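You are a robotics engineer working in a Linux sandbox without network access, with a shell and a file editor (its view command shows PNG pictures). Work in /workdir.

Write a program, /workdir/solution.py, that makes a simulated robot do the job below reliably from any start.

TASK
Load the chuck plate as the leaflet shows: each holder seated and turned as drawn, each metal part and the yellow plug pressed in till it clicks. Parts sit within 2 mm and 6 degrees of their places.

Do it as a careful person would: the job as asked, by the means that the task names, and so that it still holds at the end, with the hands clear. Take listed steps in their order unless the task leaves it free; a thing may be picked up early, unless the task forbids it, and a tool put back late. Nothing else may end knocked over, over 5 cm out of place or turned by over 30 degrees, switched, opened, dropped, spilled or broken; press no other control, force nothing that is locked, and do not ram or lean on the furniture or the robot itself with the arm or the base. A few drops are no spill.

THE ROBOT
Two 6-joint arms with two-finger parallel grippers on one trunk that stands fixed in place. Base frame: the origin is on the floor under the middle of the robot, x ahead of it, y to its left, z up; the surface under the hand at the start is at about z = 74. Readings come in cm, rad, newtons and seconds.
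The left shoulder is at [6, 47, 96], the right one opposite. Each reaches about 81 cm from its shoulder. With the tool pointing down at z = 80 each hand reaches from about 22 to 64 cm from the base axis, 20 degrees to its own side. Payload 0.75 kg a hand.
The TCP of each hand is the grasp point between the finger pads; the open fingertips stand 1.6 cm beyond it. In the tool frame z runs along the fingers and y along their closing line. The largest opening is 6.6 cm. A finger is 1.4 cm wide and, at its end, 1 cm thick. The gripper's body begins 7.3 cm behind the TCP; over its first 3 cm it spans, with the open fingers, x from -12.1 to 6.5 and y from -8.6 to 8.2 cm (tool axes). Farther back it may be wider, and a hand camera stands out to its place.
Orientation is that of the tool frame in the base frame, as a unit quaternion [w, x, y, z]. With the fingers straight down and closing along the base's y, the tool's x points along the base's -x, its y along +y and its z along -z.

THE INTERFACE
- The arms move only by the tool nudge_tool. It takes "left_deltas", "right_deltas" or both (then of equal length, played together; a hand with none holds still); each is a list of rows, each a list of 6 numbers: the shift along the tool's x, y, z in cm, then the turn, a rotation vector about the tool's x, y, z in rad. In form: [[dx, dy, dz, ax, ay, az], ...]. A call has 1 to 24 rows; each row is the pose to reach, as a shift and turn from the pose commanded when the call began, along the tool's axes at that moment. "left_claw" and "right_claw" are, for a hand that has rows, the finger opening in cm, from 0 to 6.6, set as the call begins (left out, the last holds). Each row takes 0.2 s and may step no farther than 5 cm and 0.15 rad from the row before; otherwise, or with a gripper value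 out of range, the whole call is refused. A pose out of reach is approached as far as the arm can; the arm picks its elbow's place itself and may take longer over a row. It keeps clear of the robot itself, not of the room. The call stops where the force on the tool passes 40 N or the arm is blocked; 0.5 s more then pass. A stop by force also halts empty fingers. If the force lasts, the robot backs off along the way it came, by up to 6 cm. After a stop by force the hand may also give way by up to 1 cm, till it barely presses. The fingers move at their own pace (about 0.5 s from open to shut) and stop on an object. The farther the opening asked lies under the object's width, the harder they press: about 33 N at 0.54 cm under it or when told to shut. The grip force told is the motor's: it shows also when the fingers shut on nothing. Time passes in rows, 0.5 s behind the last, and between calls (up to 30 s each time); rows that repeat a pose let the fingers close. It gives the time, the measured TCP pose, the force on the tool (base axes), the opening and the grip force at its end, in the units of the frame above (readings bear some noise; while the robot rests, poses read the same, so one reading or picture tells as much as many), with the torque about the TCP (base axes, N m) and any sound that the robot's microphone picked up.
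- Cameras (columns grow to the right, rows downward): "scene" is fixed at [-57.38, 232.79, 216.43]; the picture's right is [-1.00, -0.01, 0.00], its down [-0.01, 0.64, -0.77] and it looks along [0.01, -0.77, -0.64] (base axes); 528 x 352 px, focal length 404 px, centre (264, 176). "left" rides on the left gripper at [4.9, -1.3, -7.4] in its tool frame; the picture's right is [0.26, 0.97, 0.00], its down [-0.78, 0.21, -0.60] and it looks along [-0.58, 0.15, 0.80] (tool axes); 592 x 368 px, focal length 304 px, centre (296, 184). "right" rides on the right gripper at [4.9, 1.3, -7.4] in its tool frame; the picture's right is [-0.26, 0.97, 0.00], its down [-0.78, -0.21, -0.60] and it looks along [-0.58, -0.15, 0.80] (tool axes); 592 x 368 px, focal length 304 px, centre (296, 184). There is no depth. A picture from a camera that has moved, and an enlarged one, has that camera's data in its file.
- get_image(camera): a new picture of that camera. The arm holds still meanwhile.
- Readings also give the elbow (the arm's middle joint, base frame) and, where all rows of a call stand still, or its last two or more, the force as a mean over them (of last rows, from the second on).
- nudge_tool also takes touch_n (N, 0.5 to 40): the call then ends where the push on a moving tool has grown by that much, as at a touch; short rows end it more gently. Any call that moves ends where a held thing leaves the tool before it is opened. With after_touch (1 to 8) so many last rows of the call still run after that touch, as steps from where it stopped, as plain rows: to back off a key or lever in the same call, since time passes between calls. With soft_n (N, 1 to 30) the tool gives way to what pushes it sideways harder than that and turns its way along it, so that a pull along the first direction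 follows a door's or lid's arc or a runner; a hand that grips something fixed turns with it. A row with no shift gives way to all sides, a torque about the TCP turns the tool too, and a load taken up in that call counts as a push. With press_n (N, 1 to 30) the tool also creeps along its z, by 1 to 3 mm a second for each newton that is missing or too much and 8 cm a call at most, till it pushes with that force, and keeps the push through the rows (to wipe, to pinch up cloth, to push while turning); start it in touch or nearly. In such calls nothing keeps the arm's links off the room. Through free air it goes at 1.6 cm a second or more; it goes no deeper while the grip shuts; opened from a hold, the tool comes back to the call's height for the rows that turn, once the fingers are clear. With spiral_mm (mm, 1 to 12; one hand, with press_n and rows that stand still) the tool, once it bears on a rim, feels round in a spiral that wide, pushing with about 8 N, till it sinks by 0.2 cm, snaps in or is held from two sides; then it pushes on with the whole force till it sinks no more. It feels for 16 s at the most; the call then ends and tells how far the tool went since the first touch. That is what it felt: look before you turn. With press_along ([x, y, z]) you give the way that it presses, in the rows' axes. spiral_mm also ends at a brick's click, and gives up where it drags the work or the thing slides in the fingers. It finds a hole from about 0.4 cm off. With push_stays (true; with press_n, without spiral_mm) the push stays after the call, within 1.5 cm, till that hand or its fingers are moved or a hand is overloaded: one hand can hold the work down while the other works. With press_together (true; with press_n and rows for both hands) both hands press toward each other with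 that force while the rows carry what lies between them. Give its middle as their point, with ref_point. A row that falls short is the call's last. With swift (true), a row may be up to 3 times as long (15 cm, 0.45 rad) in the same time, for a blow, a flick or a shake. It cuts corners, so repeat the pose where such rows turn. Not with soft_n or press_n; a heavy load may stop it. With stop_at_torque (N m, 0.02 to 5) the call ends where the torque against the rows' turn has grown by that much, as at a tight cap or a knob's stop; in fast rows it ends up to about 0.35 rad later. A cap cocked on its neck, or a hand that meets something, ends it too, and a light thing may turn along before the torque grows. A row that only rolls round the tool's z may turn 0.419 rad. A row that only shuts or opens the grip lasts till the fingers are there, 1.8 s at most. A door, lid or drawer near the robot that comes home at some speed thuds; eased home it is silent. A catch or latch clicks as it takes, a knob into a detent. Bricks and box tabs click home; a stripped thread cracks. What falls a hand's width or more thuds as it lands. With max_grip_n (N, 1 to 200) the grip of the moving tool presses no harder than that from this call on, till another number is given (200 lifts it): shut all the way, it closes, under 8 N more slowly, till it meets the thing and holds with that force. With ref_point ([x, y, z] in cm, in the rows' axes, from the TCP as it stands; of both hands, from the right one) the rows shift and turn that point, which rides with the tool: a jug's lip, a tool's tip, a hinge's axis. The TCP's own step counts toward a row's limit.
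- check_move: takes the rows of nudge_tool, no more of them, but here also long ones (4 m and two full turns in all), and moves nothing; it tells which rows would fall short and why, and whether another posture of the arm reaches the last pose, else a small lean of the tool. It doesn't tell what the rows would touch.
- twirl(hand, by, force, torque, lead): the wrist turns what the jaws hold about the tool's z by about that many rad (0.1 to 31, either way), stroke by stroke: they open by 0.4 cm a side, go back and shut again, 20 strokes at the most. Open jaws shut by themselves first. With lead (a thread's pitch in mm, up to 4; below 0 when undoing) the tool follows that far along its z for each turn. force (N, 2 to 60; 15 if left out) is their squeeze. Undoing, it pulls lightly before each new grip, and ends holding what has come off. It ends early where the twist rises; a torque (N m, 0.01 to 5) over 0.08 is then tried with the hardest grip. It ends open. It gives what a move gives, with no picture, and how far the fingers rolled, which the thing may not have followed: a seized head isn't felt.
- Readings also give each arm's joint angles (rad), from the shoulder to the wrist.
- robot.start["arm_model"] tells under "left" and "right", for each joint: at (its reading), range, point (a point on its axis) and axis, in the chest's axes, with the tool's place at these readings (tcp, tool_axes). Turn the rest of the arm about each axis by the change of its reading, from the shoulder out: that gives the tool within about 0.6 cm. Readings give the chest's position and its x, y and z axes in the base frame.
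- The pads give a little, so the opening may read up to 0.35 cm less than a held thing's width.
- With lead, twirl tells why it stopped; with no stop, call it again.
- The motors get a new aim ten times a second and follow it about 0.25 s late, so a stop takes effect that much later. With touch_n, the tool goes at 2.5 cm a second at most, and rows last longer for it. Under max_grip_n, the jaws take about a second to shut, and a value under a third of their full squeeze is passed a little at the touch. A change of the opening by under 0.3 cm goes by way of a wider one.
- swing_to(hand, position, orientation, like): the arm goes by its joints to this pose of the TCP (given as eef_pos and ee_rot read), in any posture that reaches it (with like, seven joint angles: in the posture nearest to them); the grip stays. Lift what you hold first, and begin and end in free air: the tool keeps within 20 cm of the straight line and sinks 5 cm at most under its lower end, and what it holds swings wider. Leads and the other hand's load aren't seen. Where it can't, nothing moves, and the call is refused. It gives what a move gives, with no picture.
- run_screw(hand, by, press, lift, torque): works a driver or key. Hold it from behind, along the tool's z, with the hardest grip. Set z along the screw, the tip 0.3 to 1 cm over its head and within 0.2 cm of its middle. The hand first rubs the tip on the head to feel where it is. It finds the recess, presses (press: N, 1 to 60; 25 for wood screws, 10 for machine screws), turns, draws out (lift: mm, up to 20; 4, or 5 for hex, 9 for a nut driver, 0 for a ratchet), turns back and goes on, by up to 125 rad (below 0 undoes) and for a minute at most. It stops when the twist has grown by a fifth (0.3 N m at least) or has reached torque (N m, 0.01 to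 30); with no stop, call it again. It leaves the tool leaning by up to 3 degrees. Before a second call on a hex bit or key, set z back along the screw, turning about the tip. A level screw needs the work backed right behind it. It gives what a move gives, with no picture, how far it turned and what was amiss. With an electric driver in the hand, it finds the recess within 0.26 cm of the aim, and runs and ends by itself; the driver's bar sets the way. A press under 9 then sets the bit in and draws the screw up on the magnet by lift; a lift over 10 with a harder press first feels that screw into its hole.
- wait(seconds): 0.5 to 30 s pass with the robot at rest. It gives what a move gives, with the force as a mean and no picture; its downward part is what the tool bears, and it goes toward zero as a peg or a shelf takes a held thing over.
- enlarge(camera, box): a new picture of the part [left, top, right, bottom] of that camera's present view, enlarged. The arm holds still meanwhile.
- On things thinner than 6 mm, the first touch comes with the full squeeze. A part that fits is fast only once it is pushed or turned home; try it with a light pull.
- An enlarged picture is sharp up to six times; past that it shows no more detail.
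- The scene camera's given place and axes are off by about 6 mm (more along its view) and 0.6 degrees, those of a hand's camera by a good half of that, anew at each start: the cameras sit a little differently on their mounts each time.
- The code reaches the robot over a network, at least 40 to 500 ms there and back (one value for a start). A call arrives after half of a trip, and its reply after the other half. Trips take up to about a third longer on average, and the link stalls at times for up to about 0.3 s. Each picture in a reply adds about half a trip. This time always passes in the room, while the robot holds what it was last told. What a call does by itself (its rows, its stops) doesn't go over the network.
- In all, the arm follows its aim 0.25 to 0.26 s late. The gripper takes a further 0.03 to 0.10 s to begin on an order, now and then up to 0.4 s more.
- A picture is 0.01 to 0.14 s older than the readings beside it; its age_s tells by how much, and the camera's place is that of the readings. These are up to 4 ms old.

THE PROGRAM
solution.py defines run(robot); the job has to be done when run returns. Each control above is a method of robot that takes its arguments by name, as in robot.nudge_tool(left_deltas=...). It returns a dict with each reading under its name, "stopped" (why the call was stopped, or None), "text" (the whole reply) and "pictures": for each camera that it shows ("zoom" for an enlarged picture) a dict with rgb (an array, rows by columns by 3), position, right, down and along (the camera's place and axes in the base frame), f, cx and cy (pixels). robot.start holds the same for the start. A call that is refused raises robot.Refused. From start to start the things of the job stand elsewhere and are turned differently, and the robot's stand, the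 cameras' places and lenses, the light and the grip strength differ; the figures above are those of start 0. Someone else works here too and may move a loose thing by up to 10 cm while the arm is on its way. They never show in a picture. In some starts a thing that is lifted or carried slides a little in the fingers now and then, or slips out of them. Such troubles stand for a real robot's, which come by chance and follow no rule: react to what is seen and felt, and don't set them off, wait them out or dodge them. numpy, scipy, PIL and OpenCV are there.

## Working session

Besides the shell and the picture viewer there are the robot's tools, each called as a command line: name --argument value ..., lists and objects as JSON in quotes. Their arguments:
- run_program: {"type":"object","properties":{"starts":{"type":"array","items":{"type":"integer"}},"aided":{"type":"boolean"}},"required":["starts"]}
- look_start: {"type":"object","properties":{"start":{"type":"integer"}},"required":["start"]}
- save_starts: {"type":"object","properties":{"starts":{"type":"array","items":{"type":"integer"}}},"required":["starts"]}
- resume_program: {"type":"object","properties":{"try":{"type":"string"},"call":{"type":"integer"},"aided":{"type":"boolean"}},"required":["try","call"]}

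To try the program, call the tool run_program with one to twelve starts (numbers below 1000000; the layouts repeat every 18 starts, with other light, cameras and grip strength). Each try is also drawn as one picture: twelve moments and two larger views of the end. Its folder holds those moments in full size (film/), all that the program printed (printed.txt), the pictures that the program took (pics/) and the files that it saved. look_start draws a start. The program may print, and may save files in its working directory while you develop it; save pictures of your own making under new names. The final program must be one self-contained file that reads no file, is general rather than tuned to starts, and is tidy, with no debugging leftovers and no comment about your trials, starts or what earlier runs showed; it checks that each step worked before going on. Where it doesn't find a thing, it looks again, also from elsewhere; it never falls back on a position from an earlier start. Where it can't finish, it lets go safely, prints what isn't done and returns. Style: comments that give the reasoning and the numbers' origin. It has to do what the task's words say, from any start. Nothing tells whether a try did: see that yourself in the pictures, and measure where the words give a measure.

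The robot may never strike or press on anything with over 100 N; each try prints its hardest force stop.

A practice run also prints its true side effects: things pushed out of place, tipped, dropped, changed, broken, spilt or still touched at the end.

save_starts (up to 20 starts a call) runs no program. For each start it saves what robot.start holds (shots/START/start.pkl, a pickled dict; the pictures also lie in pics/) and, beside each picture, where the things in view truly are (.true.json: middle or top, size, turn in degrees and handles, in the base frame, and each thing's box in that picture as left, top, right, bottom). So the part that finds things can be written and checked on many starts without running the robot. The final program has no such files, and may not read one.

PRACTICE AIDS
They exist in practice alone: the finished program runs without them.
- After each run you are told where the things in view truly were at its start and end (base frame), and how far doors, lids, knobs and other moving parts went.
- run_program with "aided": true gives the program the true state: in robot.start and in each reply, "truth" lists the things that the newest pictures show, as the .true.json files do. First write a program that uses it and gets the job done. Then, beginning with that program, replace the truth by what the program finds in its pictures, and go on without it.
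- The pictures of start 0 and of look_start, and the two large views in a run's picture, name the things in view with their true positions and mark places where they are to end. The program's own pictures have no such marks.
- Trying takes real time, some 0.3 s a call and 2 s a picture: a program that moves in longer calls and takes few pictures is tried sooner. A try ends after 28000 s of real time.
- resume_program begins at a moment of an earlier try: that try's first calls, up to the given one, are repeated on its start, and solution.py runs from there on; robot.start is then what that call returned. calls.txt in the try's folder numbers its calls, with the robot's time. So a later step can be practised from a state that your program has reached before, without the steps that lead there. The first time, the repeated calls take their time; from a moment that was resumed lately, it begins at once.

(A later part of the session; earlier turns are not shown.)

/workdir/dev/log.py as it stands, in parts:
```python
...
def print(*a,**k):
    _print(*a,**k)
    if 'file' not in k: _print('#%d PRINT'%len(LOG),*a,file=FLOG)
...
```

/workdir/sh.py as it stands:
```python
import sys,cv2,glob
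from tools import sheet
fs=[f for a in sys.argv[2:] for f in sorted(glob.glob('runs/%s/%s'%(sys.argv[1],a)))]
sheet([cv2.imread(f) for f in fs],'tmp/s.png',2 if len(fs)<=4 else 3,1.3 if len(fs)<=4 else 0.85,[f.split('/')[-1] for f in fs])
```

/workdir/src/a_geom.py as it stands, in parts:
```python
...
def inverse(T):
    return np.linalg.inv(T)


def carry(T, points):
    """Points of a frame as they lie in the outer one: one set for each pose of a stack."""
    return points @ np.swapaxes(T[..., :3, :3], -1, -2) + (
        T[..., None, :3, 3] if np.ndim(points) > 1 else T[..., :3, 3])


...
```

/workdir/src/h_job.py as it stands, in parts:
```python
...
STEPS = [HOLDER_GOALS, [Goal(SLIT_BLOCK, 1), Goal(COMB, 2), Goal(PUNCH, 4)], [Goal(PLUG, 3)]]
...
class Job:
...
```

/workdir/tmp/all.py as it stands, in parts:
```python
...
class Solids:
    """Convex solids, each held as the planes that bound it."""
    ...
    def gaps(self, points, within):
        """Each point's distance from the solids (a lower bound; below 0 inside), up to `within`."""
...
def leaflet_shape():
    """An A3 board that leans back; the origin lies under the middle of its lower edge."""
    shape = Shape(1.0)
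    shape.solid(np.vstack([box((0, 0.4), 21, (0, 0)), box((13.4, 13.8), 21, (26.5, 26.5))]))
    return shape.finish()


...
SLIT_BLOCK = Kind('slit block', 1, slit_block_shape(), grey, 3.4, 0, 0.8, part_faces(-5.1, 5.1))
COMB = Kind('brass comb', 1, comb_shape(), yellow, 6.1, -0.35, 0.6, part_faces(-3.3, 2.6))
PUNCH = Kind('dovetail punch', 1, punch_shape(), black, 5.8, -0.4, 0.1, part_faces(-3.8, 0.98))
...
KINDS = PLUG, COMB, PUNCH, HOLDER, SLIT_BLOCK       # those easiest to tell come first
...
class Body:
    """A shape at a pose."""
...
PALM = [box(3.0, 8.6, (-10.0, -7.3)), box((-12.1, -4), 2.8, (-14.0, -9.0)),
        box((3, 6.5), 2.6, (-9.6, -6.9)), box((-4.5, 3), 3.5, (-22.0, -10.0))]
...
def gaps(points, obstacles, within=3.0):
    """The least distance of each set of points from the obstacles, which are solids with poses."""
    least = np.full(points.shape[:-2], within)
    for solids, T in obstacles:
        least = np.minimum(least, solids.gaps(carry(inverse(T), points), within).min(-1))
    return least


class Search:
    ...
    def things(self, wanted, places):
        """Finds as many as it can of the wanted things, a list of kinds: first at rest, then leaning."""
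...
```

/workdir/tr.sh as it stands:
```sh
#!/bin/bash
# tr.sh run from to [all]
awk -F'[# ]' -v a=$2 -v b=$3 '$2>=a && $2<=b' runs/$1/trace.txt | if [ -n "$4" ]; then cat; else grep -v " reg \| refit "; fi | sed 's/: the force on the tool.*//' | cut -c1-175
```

```bash
cd /workdir && cat dev/prod.py; ls runs/031_start22 | head -50 | tr '\n' ' '; ls runs/031_start22/film; sed -n 1,214p src/d_vision.py
```

```text
import glob,os,sys,pickle,time
os.environ.setdefault('OMP_NUM_THREADS','1')
sys.path.insert(0,'/workdir')
exec(compile(''.join(open(f).read() for f in sorted(glob.glob('/workdir/src/*.py'))),'/workdir/tmp/all.py','exec'))
open('/workdir/tmp/all.py','w').write(''.join(open(f).read() for f in sorted(glob.glob('/workdir/src/*.py'))))
from tools import sheet,loadpics
np.set_printoptions(precision=3,suppress=True,linewidth=200)
calls.txt cp_128.pkl cp_156.pkl cp_190.pkl cp_217.pkl cp_261.pkl cp_292.pkl cp_31.pkl cp_322.pkl cp_374.pkl cp_65.pkl cp_693.pkl cp_96.pkl film film.png moves.pkl pics printed.txt solution.py trace.txt v036_sight0.jpg v038_sight0.jpg v042_lift0.jpg v048_hover0.jpg v061_in0.jpg v065_sight0.jpg v067_sight0.jpg v069_sight0.jpg v073_lift0.jpg v078_hover0.jpg v092_in0.jpg v096_sight0.jpg v099_sight0.jpg v101_sight0.jpg v105_lift0.jpg v110_hover0.jpg v124_in0.jpg v128_sight0.jpg v133_sight0.jpg v135_sight0.jpg v139_lift0.jpg v147_hover0.jpg v152_in0.jpg v156_sight0.jpg v160_sight0.jpg v162_sight0.jpg v166_lift0.jpg v177_hover0.jpg v186_in0.jpg v190_sight0.jpg 00_0s.png
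01_49s.png
02_104s.png
03_188s.png
04_298s.png
05_428s.png
06_661s.png
07_914s.png
08_1129s.png
09_1321s.png
10_1628s.png
11_1828s.png
# ----------------------------------------------------------------------------------------------
# Seeing.  The metal things mirror the table and the board, so their colours tell little, but
# their edges are sharp.  A search tries many poses against maps of edges; a fit then draws the
# best ones onto the edges to a fraction of a pixel.
# ----------------------------------------------------------------------------------------------

DIRECTIONS = 12             # edges are sorted by direction, in steps of 15 degrees
RANDOM = np.random.default_rng(0)


class Picture:
    def __init__(self, data):
        self.rgb, self.focal = data['rgb'], data['f']
        self.centre = np.array([data['cx'], data['cy']]) - 0.5      # pixel 0 spans 0 to 1
        self.size = np.array(self.rgb.shape[1::-1])

    def tone(self):
        """The root of the colours, in which an edge in the shade is as strong as a lit one."""
        return cv2.GaussianBlur(np.sqrt(self.rgb.astype(np.float32) / 255), (0, 0), 0.7)

    def project(self, seen):
        return self.focal * seen[..., :2] / np.maximum(seen[..., 2:], 0.5) + self.centre

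    def holds(self, pixels, margin=4):
        return ((pixels > margin) & (pixels < self.size - 1 - margin)).all(-1)


def across_edges(seen, tangents):
    """The normals in the picture of edges given in the camera's frame, scaled by foreshortening."""
    along = tangents[..., :2] - seen[..., :2] * tangents[..., 2:] / np.maximum(seen[..., 2:], 0.5)
    return along[..., ::-1] * [-1, 1]


def direction_of(normals):
    return np.round(np.arctan2(normals[..., 1], normals[..., 0]) / np.pi * DIRECTIONS
                    ).astype(int) % DIRECTIONS


def first_met(eye, points, screens, swell=-0.03):
    """As Solids.entry, for a list of solids with their poses."""
    share = np.ones(len(points))
    for solids, T in screens:
        back = inverse(T)
        share = np.minimum(share, solids.entry(carry(back, eye), carry(back, points), swell))
    return share


def screens_of(bodies):
    return [(body.shape.solids, body.pose) for body in bodies]


class Shot:
    """The pictures that a hand's camera took from one pose: the whole view, then enlargements."""

    def __init__(self, arm, picture, other_arm):
        self.pictures = [Picture(picture)]
        self.pose, self.covariance = arm.camera()
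        # The own fingers ride with the camera, so they are kept in its frame.
        self.fingers = [(solids, inverse(self.pose) @ T) for solids, T in arm.fingers()]
        self.others = other_arm.parts()
        self.maps = {}

    def sees(self, points, screens):
        """Which points nothing hides.  The robot's parts are taken 1.5 mm larger for safety."""
        robot = [(solids, self.pose @ T) for solids, T in self.fingers] + self.others
        eye = self.pose[:3, 3]
        return np.minimum(first_met(eye, points, robot, 0.15), first_met(eye, points, screens)) >= 1

    def covers(self, points, screens, margin=4):
        """Which points lie in the whole view, with nothing in front of them."""
        seen, whole = carry(inverse(self.pose), points), self.pictures[0]
        covered = (seen[:, 2] > 2) & whole.holds(whole.project(seen), margin)
        covered[covered] = self.sees(points[covered], screens)
        return covered

    def edges(self, body, screens):
        """The numbers of the body's edge points that are in sight in the whole view."""
        some = body.shape.showing(carry(inverse(body.pose), self.pose[:3, 3]))
        return some[self.covers(carry(body.pose, body.shape.points[some]), screens)]

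    def edge_map(self, tolerance):
        """For each direction and pixel, how much an edge there speaks for a pose.

        A clear edge within the tolerance counts about 0.7.  The mean of the surroundings is taken
        off, so that print and clutter count no more than a blank, or what the fingers hide.
        """
        if tolerance not in self.maps:
            picture = self.pictures[0]
            tone = picture.tone()
            gx, gy = (cv2.Sobel(tone, -1, *order) / 8 for order in ((1, 0), (0, 1)))
            xx, yy, xy = (gx * gx).sum(2), (gy * gy).sum(2), (gx * gy).sum(2)
            strength, angle = np.sqrt(xx + yy), np.arctan2(2 * xy, xx - yy) / 2
            # The grain sets the median, and an edge is to stand well above it.
            strength = strength ** 2 / (strength ** 2 + (0.006 + 2 * np.median(strength)) ** 2)
            hidden = np.zeros(tone.shape[:2], np.uint8)
            for solids, T in self.fingers:
                for corners in solids.corners:
                    outline = picture.project(carry(T, corners)).astype(np.int32)
                    cv2.fillConvexPoly(hidden, cv2.convexHull(outline), 1)
            free = 1 - cv2.dilate(hidden, np.ones((15, 15), np.uint8))
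            free[[0, -1]] = free[:, [0, -1]] = 0
            reach = cv2.getStructuringElement(cv2.MORPH_ELLIPSE, (2 * tolerance - 1,) * 2)
            layers = []
            for k in range(DIRECTIONS):
                match = free * strength * cv2.pow(np.cos(angle - k * np.pi / DIRECTIONS), 20)
                match = cv2.GaussianBlur(cv2.dilate(match, reach), (0, 0), 0.5 * tolerance)
                layers.append(free * (match - cv2.blur(match, (12 * tolerance + 9,) * 2)))
            self.maps[tolerance] = np.array(layers, np.float16)
        return self.maps[tolerance]

    def evidence(self, edge_map, points, tangents, shifts):
        """The map's value at each edge point, for each shift of the points: (..., shifts)."""
        picture, back = self.pictures[0], inverse(self.pose)
        seen = carry(back, points).astype(np.float32)
        layer = direction_of(across_edges(seen, tangents @ back[:3, :3].T))
        shifts = (shifts @ back[:3, :3].T).astype(np.float32)
        scale = picture.focal / np.maximum(seen[..., 2:] + shifts[:, 2], 0.5)
        column, row = (np.clip((seen[..., k, None] + shifts[:, k]) * scale
                               + np.float32(picture.centre[k] + 0.5), 0, picture.size[k] - 1
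                               ).astype(np.int32) for k in (0, 1))
        width, height = picture.size
        row += (layer * height).astype(np.int32)[..., None]
        return edge_map.take(row * int(width) + column).astype(np.float32)


def nearest_edges(tone, pixels, normals, reach):
    """How far along each normal the picture's edge lies, and how clear it is (0 to 1)."""
    steps = np.arange(-reach - 1, reach + 1.01, 0.5)
    profile = 0
    for aside in (-1.2, 0, 1.2):                     # three parallel lines even out the grain
        at = pixels + aside * normals[:, ::-1] * [-1, 1]
        at = (at[:, None] + steps[:, None] * normals[:, None]).astype(np.float32)
        profile = profile + cv2.remap(tone, at, None, cv2.INTER_LINEAR,
                                      borderMode=cv2.BORDER_REPLICATE) / 3
    slope = norm(profile[:, 2:] - profile[:, :-2])
    left, middle, right, steps = slope[:, :-2], slope[:, 1:-1], slope[:, 2:], steps[2:-2]
    merit = ((middle >= right) & (middle > left)) * np.minimum(middle, 0.06) * np.exp(
        -(steps / reach) ** 2)
    best = np.arange(len(pixels)), merit.argmax(1)
    peak = 0.25 * (left - right)[best] / np.minimum((left - 2 * middle + right)[best], -1e-6)
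    clear = np.clip((middle[best] - 0.006) / 0.03, 0, 1) * (merit[best] > 0)
    return steps[best[1]] + np.clip(peak, -0.25, 0.25), clear


def fit(shots, bodies, free, screens, reaches=(5, 4, 3, 2, 2, 1.5)):
    """Draws the bodies' edges onto those of the shots, by least squares.

    `free` gives the prior covariance of each shot or body that may move.  Each of these gets
    `covariance` (afterwards) and `measured` (by the pictures alone).  Each body gets `seen`, the
    length of its edges in sight over all shots, and `found`, how much of that lies on an edge.
    """
    slots = {item: slice(6 * k, 6 * k + 6) for k, item in enumerate(free)}
    priors = {item: item.pose for item in free}
    tones = {picture: picture.tone() for shot in shots for picture in shot.pictures}
    for count, reach in enumerate(reaches):
        if count in (0, len(reaches) // 2):
            sight = {(shot, body): shot.edges(body, screens + screens_of(
                [other for other in bodies if other is not body]))
                for shot in shots for body in bodies}
        normal, pull = np.zeros((6 * len(free),) * 2), np.zeros(6 * len(free))
        for body in bodies:
            body.seen = body.found = 1e-6
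        for (shot, body), some in sight.items():
            relative = inverse(shot.pose) @ body.pose
            for picture in shot.pictures[::-1]:      # each point counts in its largest picture
                seen = carry(relative, body.shape.points[some])
                inside = picture.holds(picture.project(seen))
                used, seen, some = some[inside], seen[inside], some[~inside]
                if not len(used):
                    continue
                normals = across_edges(seen, body.shape.tangents[used] @ relative[:3, :3].T)
                lengths, normals = body.shape.lengths[used] * norm(normals), unit(normals)
                pixels_per_cm = picture.focal / seen[:, 2]
                # Roundings and small errors of the shapes take up more pixels in a close view.
                blur = np.sqrt(1 + (np.median(pixels_per_cm) / 30) ** 2)
                offsets, clear = nearest_edges(tones[picture], picture.project(seen), normals,
                                               reach * blur)
                body.seen += lengths.sum()
                body.found += (lengths * np.minimum(2 * clear, 1))[np.abs(offsets) < blur].sum()
                # About eight pixels of an edge make one measurement that is good to half a pixel.
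                weights = (clear * np.minimum(lengths * pixels_per_cm / 8, 1) / (0.5 * blur) ** 2
                           / (1 + (offsets / (0.3 * reach * blur)) ** 2))
                slopes = pixels_per_cm[:, None] * np.c_[
                    normals, -(normals * seen[:, :2]).sum(1) / seen[:, 2]] @ shot.pose[:3, :3].T
                points, rows = carry(shot.pose, seen), np.zeros((len(used), len(pull)))
                for item, sign in ((body, 1), (shot, -1)):
                    if item in free:
                        rows[:, slots[item]] = sign * np.c_[
                            slopes, np.cross(points - item.pose[:3, 3], slopes)]
                normal += rows.T @ (rows * weights[:, None])
                pull += rows.T @ (weights * offsets)
        for item, slot in slots.items():
            item.measured = inverse(normal[slot, slot] + 1e-4 * np.eye(6))
            normal[slot, slot] += inverse(free[item])
            pull[slot] += inverse(free[item]) @ step_between(item.pose, priors[item])
        covariance = inverse(normal)
        for item, slot in slots.items():
            item.pose = stepped(item.pose, (covariance @ pull)[slot])
            item.covariance = covariance[slot, slot]


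def home_in(merit, start, covariance, count=1500):
    """The best pose near `start`, by sampling ever more narrowly round the best samples so far."""
    steps, information = RANDOM.multivariate_normal(np.zeros(6), covariance, count), inverse(covariance)
    for shrink, tolerance in ((0.3, 5), (0.2, 5), (0.12, 3), (0.08, 3), (0.04, 2), (0.02, 2)):
        merits = merit(stepped(start, steps), tolerance)
        merits -= 0.01 * np.abs(merits).max() * ((steps @ information) * steps).sum(1) / 2
        best = steps[np.argsort(-merits)[:count // 60]]
        steps = best[RANDOM.integers(len(best), size=count)] + RANDOM.multivariate_normal(
            np.zeros(6), shrink ** 2 * covariance + 0.2 * np.cov(best.T), count)
        steps[:len(best)] = best
    return stepped(start, best[0])
```

View /workdir/runs/031_start22/film.png

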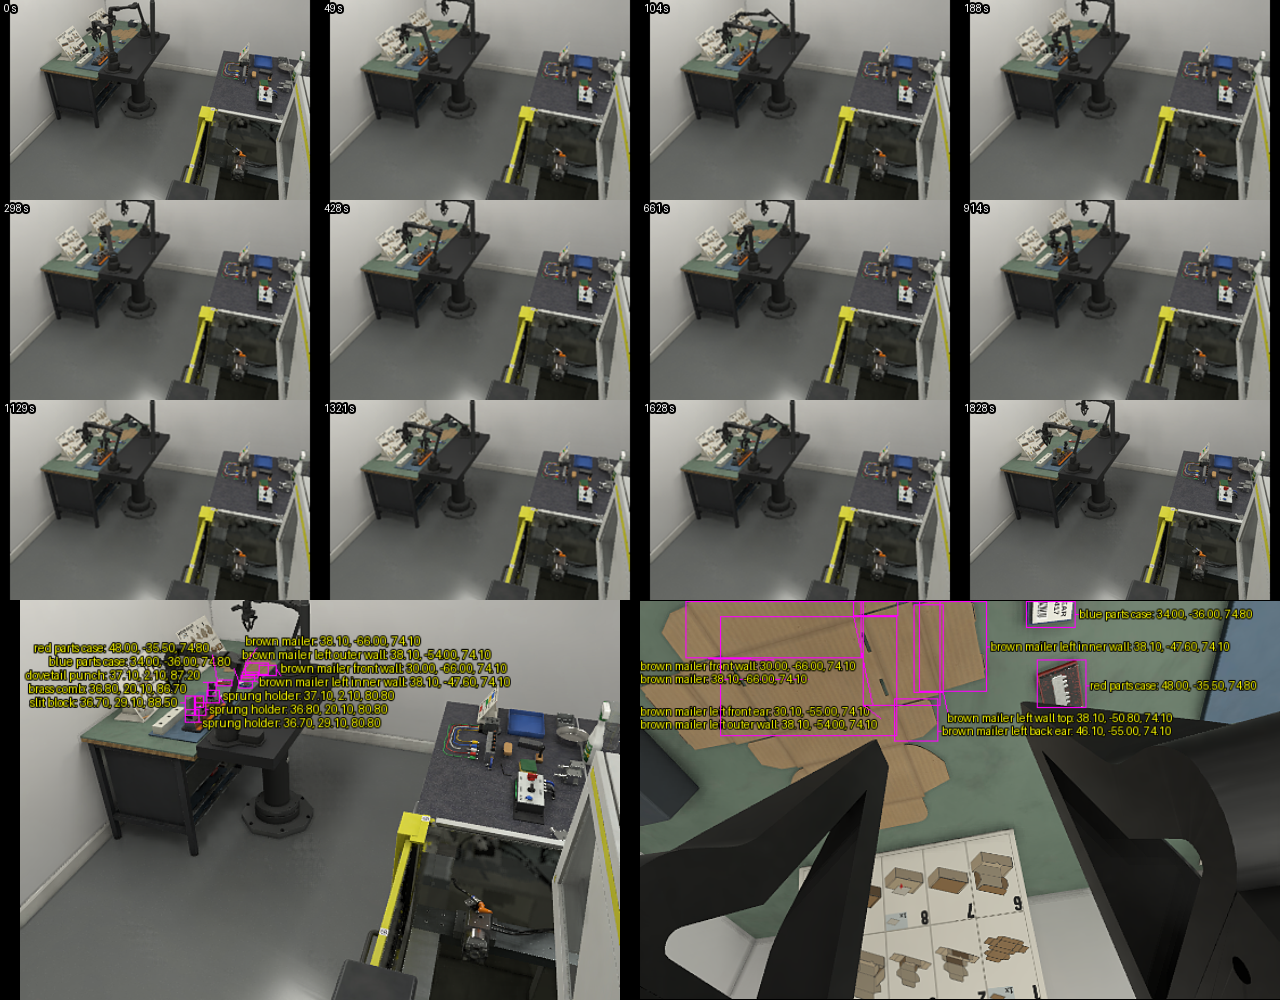

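```bash
cd /workdir && cat > dev/r1.py <<'E'
exec(open('dev/prod.py').read())
KN={k.name:k for k in KINDS}
def load(run,cp):
    D=pickle.load(open(f'runs/{run}/cp_{cp}.pkl','rb'))
    class R: start=D['start']
    job=Job(R); cell=job.cell
    cell.things=[Body(KN[n].shape,p,KN[n]) for n,p in D['things']]; cell.leaflet=Body(leaflet_shape(),D['leaflet']); cell.surveyed=True
    for a,(d,l) in zip(cell.arms,D['arms']): a.__dict__.update(d); a.load=None if l is None else cell.things[l]
    G=sum(STEPS,[]); job.fitted={G[k]:cell.things[i] for k,i in D['fitted'].items()}
    return job,pickle.load(open(f'runs/{run}/moves.pkl','rb'))[0]
if __name__=='__main__':
  for run,cp,n in (('031_start22',693,431),('031_start26',582,348),('030_start2',None,420),('031_start24',308,275)):
    if cp is None: cp=max(int(f.split('_')[-1][:-4]) for f in glob.glob(f'runs/{run}/cp_*'))
    job,M=load(run,cp); m=[x for x in M if x['n']<=n][-1]; a=job.cell.arms[m['side']=='right']; a.q=m['q']; T=a.tool
    print(run,m['n'],m['side'],m['load'],'tool',T[:3,3],'x',T[:3,0],'y',T[:3,1],'z',T[:3,2])
    for b in job.cell.things:
        if b.kind in(COMB,PUNCH,SLIT_BLOCK) and b in job.fitted.values():
            P=carry(inverse(T)@b.pose,b.shape.corners); top=P[b.shape.corners[:,2]>b.shape.corners[:,2].max()-.01]
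            g=[Solids([p]).gaps(carry(inverse(T)@b.pose,b.kind.skin),9).min() for p in PALM]
            if min(g)<5: print('  ',b.kind.name,'gaps',np.round(g,2)); print(top[np.argsort(top[:,2])[:4]].round(1).tolist())
E
python dev/r1.py; ./tr.sh 030_start2 395 430 | grep -v " mv " | head -30
```

```text
031_start22 431 right plug tool [ 0.83  -5.101 10.471] x [0.001 0.864 0.504] y [ 1.    -0.002  0.001] z [ 0.001  0.504 -0.864]
   dovetail punch gaps [ 0.2  -0.72  6.2   0.84]
[[-6.0, 1.3, -9.7], [-6.0, 1.3, -9.7], [-6.0, -1.3, -9.7], [-6.0, -1.3, -9.7]]
031_start26 348 right plug tool [ 0.402 -5.229  9.682] x [-0.003  0.916  0.4  ] y [ 1.     0.011 -0.018] z [-0.021  0.4   -0.916]
   dovetail punch gaps [ 0.6  -0.75  6.6   1.25]
[[-6.5, 1.5, -9.7], [-6.5, 1.5, -9.7], [-6.5, -1.1, -9.7], [-6.5, -1.1, -9.7]]
030_start2 420 right plug tool [ 0.725 -4.951  9.635] x [-0.004  0.944  0.329] y [1.    0.003 0.003] z [ 0.002  0.329 -0.944]
   brass comb gaps [6.23 9.   4.51 7.61]
[[9.5, -2.2, -2.4], [9.5, -1.5, -2.4], [9.5, -0.8, -2.4], [9.5, -0.1, -2.4]]
   dovetail punch gaps [ 1.45 -0.33  7.45  1.48]
[[-7.5, -1.2, -9.3], [-7.5, -1.2, -9.3], [-7.5, 1.4, -9.3], [-7.5, 1.4, -9.3]]
031_start24 275 right plug tool [ 0.257 -4.938  7.408] x [-0.486 -0.29  -0.825] y [-0.499  0.866 -0.011] z [ 0.718  0.406 -0.566]
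#395 hover err [-0.01 -0.01 0.01|-0.3 -0.1 0.3] True
#396 sink 0 [-0.02 -0.01 1.87|0.2 0.1 0.1] [0. 0. 0.]
#397 sink 0 [0.14 -0.03 1.74|0.1 0.2 -0.8] [0.01 0.01 0.  ]
#398 sink 3 [-0.08 -0.12 1.67|-0.0 0.3 0.0] [-0.07  0.03  0.  ]
#399 sink 3 [-0.05 -0.19 1.61|-0.1 0.1 -0.1] [-0.02  0.1   0.  ]
#401 sink 3 [0.13 -0.17 1.60|0.3 0.0 -0.2] [0.01 0.22 0.  ]
#403 sink 3 [0.17 -0.13 1.62|0.4 0.3 -0.4] [-0.07  0.32  0.  ]
#404 placed False [0.13 -0.13 1.62|0.4 0.4 -0.5]
#405 sink 0 [0.31 -0.10 1.62|0.4 0.3 -1.3] [0. 0. 0.]
#406 sink 3 [-0.15 -0.14 1.63|-0.0 0.5 0.3] [-0.19  0.06  0.  ]
#408 sink 3 [0.08 -0.10 1.66|0.1 0.2 -0.2] [-0.1   0.14  0.  ]
#410 sink 3 [-0.02 -0.09 1.63|0.3 0.5 -0.2] [-0.14  0.2   0.  ]
#412 sink 3 [-0.01 -0.14 1.59|0.2 0.3 0.1] [-0.13  0.26  0.  ]
#413 placed False [-0.03 -0.06 1.61|1.0 0.7 0.2]
#415 hover err [-0.00 -0.13 0.06|0.1 0.1 -0.3] True
#416 sink 0 [0.09 0.01 2.12|0.2 -0.2 -0.1] [0. 0. 0.]
#417 sink 0 [0.05 0.00 1.71|0.2 -0.0 -0.1] [-0.05 -0.    0.  ]
#418 sink 0 [0.11 0.03 1.60|0.3 -0.1 -0.3] [-0.08 -0.01  0.  ]
#419 sink 3 [-0.04 -0.03 1.60|0.2 0.1 0.2] [-0.15 -0.02  0.  ]
#420 sink 3 [-0.01 -0.02 1.60|0.2 -0.2 0.2] [-0.12 -0.01  0.  ]
#422 sink 3 [-0.05 -0.13 1.47|0.0 0.2 0.3] [-0.12  0.    0.  ]
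#424 sink 3 [0.04 -0.16 1.39|-0.1 -0.0 -0.0] [-0.09  0.09  0.  ]
#425 placed False [0.03 -0.10 1.43|2.7 -0.2 -0.0]
#426 sink 0 [0.04 -0.06 1.21|0.4 0.2 -0.2] [0. 0. 0.]
#427 sink 0 [0.10 -0.03 1.19|0.4 0.1 -0.5] [-0.03  0.04  0.  ]
#428 sink 3 [0.02 -0.10 1.24|0.1 0.1 0.0] [-0.08  0.05  0.  ]
#430 sink 3 [0.04 -0.12 1.23|0.2 0.2 0.0] [-0.1   0.11  0.  ]
```

```bash
cd /workdir && ./tr.sh 031_start26 583 601 a | grep -v " mv " | cut -c1-130; grep -n "def difference" -A12 src/e_search.py; sed -n 1,251p src/e_search.py | sed -n 1,251p
```

```text
#584 route left 4.90 1 1 burden [0.22 0.55]
#587 reg left 0 0.71 315.64 [-0.26 -0.19 0.22|-0.1 -0.3 -0.5]
#587 route left 4.90 1 1 burden [0.55 0.22]
#589 route right 4.09 1 1 burden [0.22 0.43]
#591 reg right 0 0.72 313.65 [-0.18 -0.21 0.03|0.1 0.0 0.1]
#591 refit plug 0 0.74 47.77 [0.02 0.01 0.08|-0.4 -0.1 -0.0]
#591 refit plug 9 0.82 53.12 [0.08 0.07 0.14|0.9 -1.6 2.3]
#591 refit brass comb 0 0.70 98.27 [-0.04 0.06 0.01|-0.2 0.0 0.7]
#591 refit brass comb 9 0.73 98.28 [-0.05 0.06 0.02|-0.3 0.0 0.6]
#591 refit dovetail punch 0 0.69 62.39 [0.06 0.04 0.18|-0.3 0.6 1.1]
#591 refit dovetail punch 9 0.73 63.04 [0.05 0.03 0.23|-0.1 0.4 1.0]
#591 refit holder 0 0.73 119.22 [0.01 0.12 -0.05|0.9 -0.4 0.9]
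#591 refit holder 9 0.75 116.89 [-0.11 -0.51 -0.16|-6.7 0.7 1.3]
#591 refit holder 0 0.68 131.78 [0.04 -0.02 0.09|-1.3 0.2 0.9]
#591 refit holder 9 0.79 132.10 [0.06 0.00 0.34|-0.5 -0.0 0.9]
#591 refit slit block 0 0.98 24.18 [-0.08 0.13 0.12|-0.3 -0.9 0.1]
#591 refit holder 0 0.84 92.66 [0.04 0.14 -0.17|0.8 -1.0 0.2]
#591 route right 4.08 1 1 burden [0.42 0.22]
#592 route left 4.66 1 1 burden [0.22 0.5 ]
#595 reg left 0 0.77 450.52 [-0.13 -0.05 0.00|-0.0 -0.1 -0.1]
#595 route left 4.63 1 1 burden [0.5  0.22]
#596 route right 5.15 1 1 burden [0.22 0.59]
#599 reg right 0 0.78 223.00 [-0.03 -0.25 0.21|0.1 0.2 -0.3]
#599 refit plug 0 0.71 55.36 [-0.00 -0.03 -0.02|-0.4 -0.5 -0.1]
#599 refit plug 9 0.71 53.49 [-0.00 -0.04 -0.05|0.2 0.1 -2.8]
#599 refit brass comb 0 0.76 94.57 [0.11 -0.20 -0.11|-0.6 -0.2 0.3]
#599 refit dovetail punch 0 0.81 38.03 [0.05 -0.18 -0.24|0.7 -0.6 -0.2]
#599 refit holder 0 0.80 112.18 [-0.03 -0.07 0.09|-0.8 -0.5 0.4]
#599 refit holder 0 0.74 75.66 [-0.04 0.05 -0.27|1.5 0.3 -0.8]
#599 refit holder 9 0.87 70.68 [0.05 -0.22 -0.40|-1.2 -0.4 -1.2]
#599 refit slit block 0 0.75 45.52 [0.19 -0.22 -0.22|0.1 0.1 0.0]
#599 refit holder 0 0.69 119.68 [0.09 -0.14 0.07|-2.1 -0.8 -0.3]
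#599 refit holder 9 0.74 118.57 [0.12 -0.21 0.16|-1.2 -1.4 -0.1]
#599 route right 5.13 1 1 burden [0.59 0.22]
#601 PRINT Not done: the holder at chuck 4
#601 END cpu 358
25:def difference(A, B):
26-    """The distance and the angle between two poses of a loose thing."""
27-    steps = step_between(A, np.array([B, B @ HALF_TURN]))
28-    return norm(steps[0, :3]), norm(steps[:, 3:]).min()
29-
30-
31-def gaps(points, obstacles, within=3.0):
32-    """The least distance of each set of points from the obstacles, which are solids with poses."""
33-    least = np.full(points.shape[:-2], within)
34-    for solids, T in obstacles:
35-        least = np.minimum(least, solids.gaps(carry(inverse(T), points), within).min(-1))
36-    return least
37-
# ----------------------------------------------------------------------------------------------
# Searching for things in shots whose cameras are tied to the board.
# ----------------------------------------------------------------------------------------------

TABLE = Solids([box(200, 200, (TABLE_Z - 30, TABLE_Z))])
HALF_TURN = pose(axes=about(EZ, np.pi))     # every loose thing looks and fits the same after this


def grid(*spans):
    return np.array(list(itertools.product(*spans)), float)


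def yaws(span=360, step=15):
    return about(EZ, np.arange(0, span, step) * DEG)


# The ways to rest on a flat face: upright, upside down, and on either side.
RESTING = np.vstack([yaws(180), yaws(180) @ about(EX, np.pi),
                     yaws() @ about(EY, np.pi / 2), yaws() @ about(EX, np.pi / 2)])
# All other ways, as when a thing leans on another.
LEANING = np.vstack([yaws(360, 20) @ about(EY, tilt * DEG) @ spin for tilt in (20, 40, 60, 80, 105)
                     for spin in yaws(180, 22.5)])


def difference(A, B):
    """The distance and the angle between two poses of a loose thing."""
    steps = step_between(A, np.array([B, B @ HALF_TURN]))
    return norm(steps[0, :3]), norm(steps[:, 3:]).min()


def gaps(points, obstacles, within=3.0):
    """The least distance of each set of points from the obstacles, which are solids with poses."""
    least = np.full(points.shape[:-2], within)
    for solids, T in obstacles:
        least = np.minimum(least, solids.gaps(carry(inverse(T), points), within).min(-1))
    return least


class Search:
    """Looks among those edges in the shots that the known bodies do not account for."""

    def __init__(self, shots, known):
        self.shots, self.known, self.screens, self.maps = shots, known, screens_of(known), {}

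    def know(self, body):
        self.known = self.known + [body]
        self.screens = screens_of(self.known)
        self.maps = {key: self.without([body], *key, layers) for key, layers in self.maps.items()}

    def edge_map(self, shot, tolerance):
        if (shot, tolerance) not in self.maps:
            self.maps[shot, tolerance] = self.without(self.known, shot, tolerance,
                                                      shot.edge_map(tolerance))
        return self.maps[shot, tolerance]

    def without(self, bodies, shot, tolerance, layers):
        """An edge map in which the bodies' own edges count for nothing."""
        whole, layers = shot.pictures[0], layers.copy()
        taken = np.zeros(layers.shape, np.uint8)
        for body in bodies:
            T, some = inverse(shot.pose) @ body.pose, shot.edges(body, self.screens)
            seen, tangents = carry(T, body.shape.points[some]), body.shape.tangents[some] @ T[:3, :3].T
            layer = direction_of(across_edges(seen, tangents))
            for share, beside in itertools.product((-1 / 3, 0, 1 / 3), (-1, 0, 1)):
                pixels = whole.project(seen + share * body.shape.lengths[some, None] * tangents)
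                column, row = np.clip(pixels.round().astype(int), 0, whole.size - 1).T
                taken[(layer + beside) % DIRECTIONS, row, column] = 1
        reach = cv2.getStructuringElement(cv2.MORPH_ELLIPSE, (2 * tolerance + 3,) * 2)
        taken = np.array([cv2.dilate(layer, reach) for layer in taken], bool)
        layers[taken] = np.minimum(layers[taken], 0)
        return layers

    def ground(self, places):
        """The points on the table, or on what is known to stand on it, below the places."""
        places = places * [1, 1, 0] + TABLE_Z * EZ
        above = places.mean(0) + 2000 * EZ
        return places + np.outer(1 - first_met(above, places, self.screens, 0), 2000 * EZ)

    def sweep(self, shape, turns, places, count, tile=8.0):
        """Tries the shape in each turn on each place; yields the best poses, spot by spot."""
        rises = -(shape.corners @ turns[:, 2].T).min(0)
        merits = np.zeros((len(turns), len(places)), np.float32)
        tiles = np.floor(places[:, :2] / tile) @ [1000, 1]
        for shot in self.shots:
            covered = shot.covers(places + 8 * EZ, self.screens, -20) | shot.covers(places + 2 * EZ, self.screens)
            for number in np.unique(tiles[covered]):
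                some = covered & (tiles == number)
                middle = places[some].mean(0)
                eyes = (shot.pose[:3, 3] - middle - 3 * EZ) @ turns
                picked, lengths = shape.sketch(eyes, 40)
                points = carry(pose(middle + np.outer(rises, EZ), turns), shape.points[picked])
                merits[:, some] += lengths[:, None] * shot.evidence(
                    self.edge_map(shot, 5), points, shape.tangents[picked] @ turns.swapaxes(1, 2),
                    places[some] - middle).sum(1)
        for _ in range(count):
            near = np.nonzero(norm((places - places[merits.max(0).argmax()])[:, :2]) < 2.5)[0]
            rivals = []
            for k in np.argsort(-merits[:, near].max(1))[:40]:
                guess = pose(places[near[merits[k, near].argmax()]] + rises[k] * EZ, turns[k])
                if len(rivals) < 4 and all(difference(guess, T)[1] > 35 * DEG for T in rivals):
                    rivals.append(guess)
            merits[:, near] = -np.inf
            yield rivals

    def merit(self, shape, near):
        """A function that rates poses close to `near`."""
        views = []
        for shot in self.shots:
            [some], [length] = shape.sketch(carry(inverse(near), shot.pose[None, :3, 3]), 60)
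            some = some[shot.covers(carry(near, shape.points[some]), self.screens)]
            if len(some) > 6:
                views.append((shot, shape.points[some], shape.tangents[some], length))
        # The mean over all edges in sight, but a few cm of them cannot make it high.
        total = 20 + sum(length * len(points) for _, points, _, length in views)
        return lambda poses, tolerance: sum((length / total * shot.evidence(
            self.edge_map(shot, tolerance), carry(poses, points),
            tangents @ poses[:, :3, :3].swapaxes(1, 2), np.zeros((1, 3))).sum((1, 2))
            for shot, points, tangents, length in views), np.zeros(len(poses)))

    def refine(self, shape, guess, spread):
        """A body at the best pose near the guess, with its merit."""
        body = Body(shape, home_in(self.merit(shape, guess), guess, spread, 360))
        fit(self.shots, [body], {body: spread / 3}, self.screens, (3, 2, 2, 1.5))
        body.merit = self.merit(shape, body.pose)(body.pose[None], 2)[0]
        return body

    def colour(self, shape, at):
        """The median colour of a shape's faces over all shots."""
        colours, inner = [np.zeros((1, 3))], carry(at, 0.75 * shape.points[::4])
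        for shot in self.shots:
            whole, seen = shot.pictures[0], inner[shot.covers(inner, self.screens)]
            column, row = whole.project(carry(inverse(shot.pose), seen)).round().astype(int).T
            colours.append(whole.rgb[row, column])
        return np.median(np.vstack(colours), axis=0)

    def gap(self, kind, at):
        """How far a thing floats over its footing.  The board's solids lack their bores."""
        points = carry(at, kind.skin)
        points = points[norm((points[:, None] - BORES)[..., :2]).min(1) > 1.2]
        return gaps(points, self.screens + [(TABLE, pose())])

    def best_of(self, kind, guesses):
        """The thing that the guesses lead to, if its edges, colour and footing all agree."""
        shape, flat, loose = kind.shape, doubt([0.5, 0.5, 0.1], [1, 1, 8]), doubt(0.4, 7)
        bodies = [self.refine(shape, guess, flat if np.abs(guess[2, :3]).max() > 0.999 else loose)
                  for guess in guesses
                  if self.gap(kind, guess) > -2 and kind.coloured(self.colour(shape, guess))]
        if not bodies or max(body.merit for body in bodies) < 0.12:
            return None
        # A holder looks much the same a quarter turn on, and a part upside down.
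        twin = about(EZ, np.pi / 2) if kind is HOLDER else about(EX, np.pi)
        for axes, spread in ((np.eye(3), loose), (twin, loose / 9), (np.eye(3), loose)):
            best = max(bodies, key=lambda body: body.merit)
            bodies.append(self.refine(shape, best.pose @ pose(axes=axes), spread))
        best = max(bodies, key=lambda body: body.merit)
        best.kind = kind
        DEBUG(self, best)
        # True matches have a merit of 0.24 or more and about 0.75 of their edges found.
        if (best.merit > 0.2 and best.found > max(0.62 * best.seen, 30)
                and abs(self.gap(kind, best.pose)) < 0.6
                and kind.coloured(self.colour(shape, best.pose))):
            return best

    def busy_spots(self, places, count):
        """The places above which most edges are left unexplained."""
        points, total, views = places + 4 * EZ, 0, 1
        for shot in self.shots:
            whole = shot.pictures[0]
            busy = cv2.blur((self.edge_map(shot, 2) > 0.35).mean(0), (25, 25)).clip(0)
            pixels = whole.project(carry(inverse(shot.pose), points)).round().astype(int)
            column, row = np.clip(pixels, 0, whole.size - 1).T
            covered = shot.covers(points, self.screens)
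            total, views = total + covered * np.sqrt(busy[row, column]), views + covered
        merits = total / views * (gaps(points[:, None], self.screens) > 2)
        for _ in range(count):
            spot = places[merits.argmax()]
            merits[norm((places - spot)[:, :2]) < 5] = -1
            yield spot

    def sockets(self, kind):
        """Yields the likeliest pose in a bore or a holder, where a sweep would pass it over."""
        if kind in SEATS:
            groups = [pose(bore + SEATS[kind] * EZ, yaws(180)) for bore in BORES]
        else:
            groups = [in_holder(kind, body.pose[None]) for body in self.known if body.kind is HOLDER]
        rated = [(merit, T) for poses in groups
                 for merit, T in zip(self.merit(kind.shape, poses[0])(poses, 3), poses)]
        yield [T for merit, T in sorted(rated, key=lambda pair: -pair[0])[:1] if merit > 0.15]

    def things(self, wanted, places):
        """Finds as many as it can of the wanted things, a list of kinds: first at rest, then leaning."""
        wanted, found = list(wanted), []

        def gather(guess):
            for kind in sorted(set(wanted), key=KINDS.index):
                for guesses in guess(kind):
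                    body = self.best_of(kind, guesses)
                    if body:
                        self.know(body)
                        found.append(body)
                        wanted.remove(kind)
                    if kind not in wanted:
                        break

        gather(lambda kind: self.sweep(kind.shape, RESTING, self.ground(places), 10))
        for _ in range(len(wanted)):
            gather(self.sockets)
        steps, turns = np.arange(-3, 3.1), np.vstack([RESTING, LEANING])
        for x, y, _ in self.busy_spots(places, 6) if wanted else ():
            near = grid(x + steps, y + steps, [TABLE_Z, 0, 1.5, 3, 4.9])
            gather(lambda kind: self.sweep(kind.shape, turns, near, 1))
        return found

    def leaflet(self, shape):
        """The leaflet's stand behind the board, or None."""
        places = grid(np.arange(22, 50.0), np.arange(-30, 31.0), [TABLE_Z])
        guesses = self.sweep(shape, about(EZ, np.arange(-40, 41, 2) * DEG), places, 3)
        best = max((self.refine(shape, rivals[0], doubt([0.7, 0.7, 0.05], [0.3, 0.3, 1.5]))
                    for rivals in guesses), key=lambda body: body.merit)
        DEBUG(self, best)
        return best if best.found > max(0.5 * best.seen, 50) else None


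def slit_faces(at):
    """Points on the slit block's two broad faces: (face, half, across, along)."""
    points = grid([1, -1], [1, -1], np.arange(-1.8, 1.9, 0.12), np.arange(0.3, 4.8, 0.1))
    points = np.c_[points[:, 0] * (PART_X + 0.05), points[:, 2], points[:, 1] * points[:, 3]]
    return carry(at, points).reshape(2, 2, 31, -1, 3)


def slit_marks(shot, at, screens):
    """How strongly the upper and the lower half of the block show stripes at the slits' pitch."""
    face = slit_faces(at)[int(carry(inverse(at), shot.pose[:3, 3])[0] < 0)]
    if not shot.covers(face.reshape(-1, 3), screens).all():
        return np.zeros(2)
    seen = carry(inverse(shot.pose), face.reshape(62, -1, 3))
    picture = [picture for picture in shot.pictures if picture.holds(picture.project(seen)).all()][-1]
    values = cv2.remap(picture.tone(), picture.project(seen).astype(np.float32), None, cv2.INTER_LINEAR)
    # Differences along the block take out its shading, and the window its ends.
    slopes = np.diff(values.reshape(2, 31, -1, 3).mean((1, 3)))
    wave = np.exp(2j * np.pi * 0.1 / SLIT_PITCH * np.arange(slopes.shape[1]))
    return np.abs(slopes @ (wave * np.hanning(len(wave)))) ** 2


def DEBUG(*a): pass
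def NOTE(*a): pass
def MOVED(*a): pass
def SAW(*a): pass
def CHECKPOINT(*a): pass
def PLANNED(*a): pass
```

```bash
cd /workdir && ./tr.sh 031_start24 103 125 a | cut -c1-170; python sh.py 031_start24 'v10[5-9]*' 'v11*' 'v12[0-5]*'
```

```text
#103 reg left 0 0.91 239.65 [-0.02 0.04 -0.02|-0.0 0.0 0.0]
#103 refit holder 0 0.94 56.40 [-0.06 0.04 -0.07|1.2 0.9 0.1]
#103 RESTS [-0.10 0.07 -0.07|1.0 1.3 0.0]
#103 CHECKPOINT cpu 107
#103 PLAN lder 59.1 [l1.6 MK[ 0.   0.  -1.6] 36>36 b1.01>0.70 e0.79>1.55@-3,25L; l5.6 30>60 b0.46>0.74 e2.46>1.82@16,22U; l5.0 20>20 b0.79>0.93 e1.50>0.96@1,-14]
#103 route left 4.84 2 5 burden [0.53 0.76]
#104    mv l 11 t276 q [0.64 1.09 0.81] off [0.10 0.13 -0.00|-0.3 0.2 -0.0] F [-17.  -0.  -1.] b0.71 w 3.81 
#105    mv l 7 t278 q [0.88 1.11 0.56] off [-0.39 0.15 -0.49|0.6 0.5 0.1] F [-14.  -0.   3.] b0.76 w 3.81 
#106 reg left 0 0.95 32.63 [-0.02 -0.09 0.00|-0.1 -0.1 -0.0]
#106 refit holder 0 0.69 77.86 [-0.02 0.01 -0.01|0.2 0.0 -0.4]
#106 refit holder 4 0.70 77.82 [-0.03 -0.00 -0.03|-0.2 -0.9 0.1]
#106 refit holder 25 0.68 77.85 [0.02 -0.04 -0.09|-0.4 -1.4 -0.3]
#106 refit plug 0 1.00 0.00 [0.00 0.00 0.00|0.0 0.0 0.0]
#106 refit plug 9 1.00 0.00 [0.53 0.57 -0.26|1.3 2.8 2.7]
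#106 refit brass comb 0 1.00 0.00 [0.00 0.00 0.00|0.0 0.0 0.0]
#106 refit brass comb 9 1.00 0.00 [0.39 0.01 0.01|2.0 -5.0 0.4]
#106 refit dovetail punch 0 1.00 0.00 [0.00 0.00 0.00|0.0 0.0 0.0]
#106 refit dovetail punch 9 1.00 0.00 [-0.25 0.50 0.21|-2.2 -4.1 -1.9]
#106 refit holder 0 1.00 0.00 [0.00 0.00 0.00|0.0 0.0 0.0]
#106 refit holder 9 1.00 0.00 [0.05 -0.27 0.63|-0.5 -6.0 -1.7]
#106 refit holder 0 0.70 77.94 [-0.02 0.00 -0.01|0.0 -0.8 0.3]
#106 refit holder 9 0.67 77.84 [0.06 -0.07 -0.11|-0.7 -1.5 0.0]
#106 refit holder 0 1.00 0.00 [0.00 0.00 0.00|0.0 0.0 0.0]
#106 refit holder 9 1.00 0.00 [0.22 0.10 -0.43|0.7 3.9 -0.5]
#106 refit slit block 0 1.00 0.00 [0.00 0.00 0.00|0.0 0.0 0.0]
#106 refit slit block 9 1.00 0.00 [-0.53 -0.43 0.09|-5.6 5.7 -0.6]
#107    mv l 16 t284 q [1.01 0.94 0.58] off [0.03 -0.01 0.15|-0.2 -0.1 -0.2] F [-19.  -0.   3.] b0.79 w 3.81 
#108 reg left 0 0.90 24.19 [0.08 0.09 0.17|-0.1 -0.2 0.1]
#108 reg left 2 0.82 24.19 [0.08 0.11 -0.16|-0.2 0.2 0.4]
#108 reg left 12 0.81 24.80 [0.11 0.19 -0.19|-0.4 0.5 0.7]
#108 refit holder 0 0.78 84.54 [-0.02 -0.01 -0.06|-0.5 -0.1 -0.2]
#109    mv l 15 t289 q [1.12 0.79 0.62] off [-0.08 -0.07 0.27|0.5 0.1 -0.7] F [-28.   0.   8.] b0.81 w 3.81 
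#109 tool err [0.07 0.13 -0.25|0.1 -0.3 0.8]
#110    mv l 2 t290 q [1.12 0.8  0.62] off [-0.03 -0.14 0.33|0.4 -0.3 -0.8] F [ 4. -1. 13.] b0.81 w 3.81 
#110 tool err [0.12 0.22 -0.25|-0.1 0.1 1.0]
#111    mv l 1 t292 q [1.12 0.79 0.62] off [-0.03 -0.14 0.32|0.7 -0.3 -0.9] F [-34.  -0.  15.] b0.81 w 1.70 [0. 0. 0.]
#112    mv l 13 t295 q [1.12 0.69 0.76] off [0.22 0.01 0.05|-0.6 -0.7 0.5] F [-12.   1.  -4.] b1.02 w 1.70 
#113    mv l 13 t298 q [1.12 0.59 0.89] off [0.10 0.02 -0.38|-0.5 0.0 0.2] F [-6. -0. -2.] b1.02 w 1.70 
#114 refit holder 0 0.46 61.80 [0.02 -0.00 0.01|0.0 -0.9 0.0]
#114 refit holder 4 0.49 67.20 [0.42 -0.07 -0.01|3.3 -1.7 0.4]
#114 refit holder 25 0.73 71.03 [-0.06 -0.22 -0.68|12.4 19.1 -7.2]
#114 reg left 0 1.00 8.53 [0.03 0.02 0.07|-0.0 -0.1 0.0]
#114 in hand True 1.70 [-0.56 0.07 0.87|-1.2 -20.0 -0.8]
#114 PRINT the holder sits too badly in the hand
#114 TROUBLE the holder sits too badly in the hand
#115    mv l 4 t304 q [1.14 0.61 0.87] off [-0.07 0.27 -0.75|0.1 0.6 0.5] F [ 2. -0.  1.] b1.02 w 1.70 [-0. -0. -3.]
#116    mv l 5 t306 q [1.15 0.62 0.85] off [0.07 0.02 0.21|-0.3 -0.3 0.3] F [-0. -1.  5.] b1.02 w 1.70 [-0. -0. -3.]
#117    mv l 3 t307 q [1.17 0.61 0.84] off [-0.24 -0.12 -0.37|0.2 0.6 0.2] F [-14.  -1.   4.] b1.02 w 1.70 [-0. -0. -3.]
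#118    mv l 4 t308 q [1.17 0.62 0.82] off [-0.11 -0.17 0.13|-0.3 -0.1 0.0] F [-24.   0.   4.] b1.02 w 1.70 [-0. -0. -3.]
#119    mv l 3 t310 q [1.18 0.63 0.8 ] off [0.08 -0.12 0.31|-0.4 -0.5 0.0] F [-6.  0.  6.] b1.03 w 1.72 [-0. -0. -3.]
#120    mv l 3 t311 q [1.19 0.62 0.79] off [0.21 -0.11 0.77|-0.5 -0.6 0.4] F [-3. -0. 10.] b1.03 w 1.72 [-0. -0. -3.]
#121    mv l 2 t312 q [1.19 0.62 0.8 ] off [-0.06 0.03 0.15|-0.0 0.3 0.5] F [ 9.  1. -1.] b0.83 w 1.72 [0. 0. 0.]
#122    mv l 1 t313 q [1.19 0.63 0.78] off [-0.13 0.03 -0.34|-0.1 0.1 0.2] F [4. 0. 2.] b0.83 w 3.80 [0. 0. 0.]
#123    mv l 19 t318 q [1.08 0.78 0.75] off [-0.00 0.01 -0.03|0.1 0.3 0.0] F [24.  0. -6.] b0.81 w 3.80 
#124    mv l 19 t322 q [0.93 0.98 0.69] off [0.06 0.01 0.05|-0.2 -0.4 0.0] F [21. -0. -5.] b0.78 w 3.80 
#125 reg left 0 0.90 29.40 [-0.01 -0.00 0.01|-0.0 -0.0 0.1]
#125 refit holder 0 0.42 92.62 [0.02 -0.01 0.04|0.3 -1.5 -0.2]
#125 refit holder 4 0.48 88.84 [0.02 0.04 0.52|1.7 -7.4 -0.5]
#125 refit holder 25 0.75 81.21 [0.10 0.23 0.72|0.4 -22.5 4.7]
#125 PLAN comb 20.0 [r4.9 0>0 b0.72>0.83 e1.91>1.67@-6,-23U; l2.5 40>40 b1.12>0.77 e1.09>1.91@1,4]
#125 route left 6.16 1 1 burden [0.78 0.22]
```

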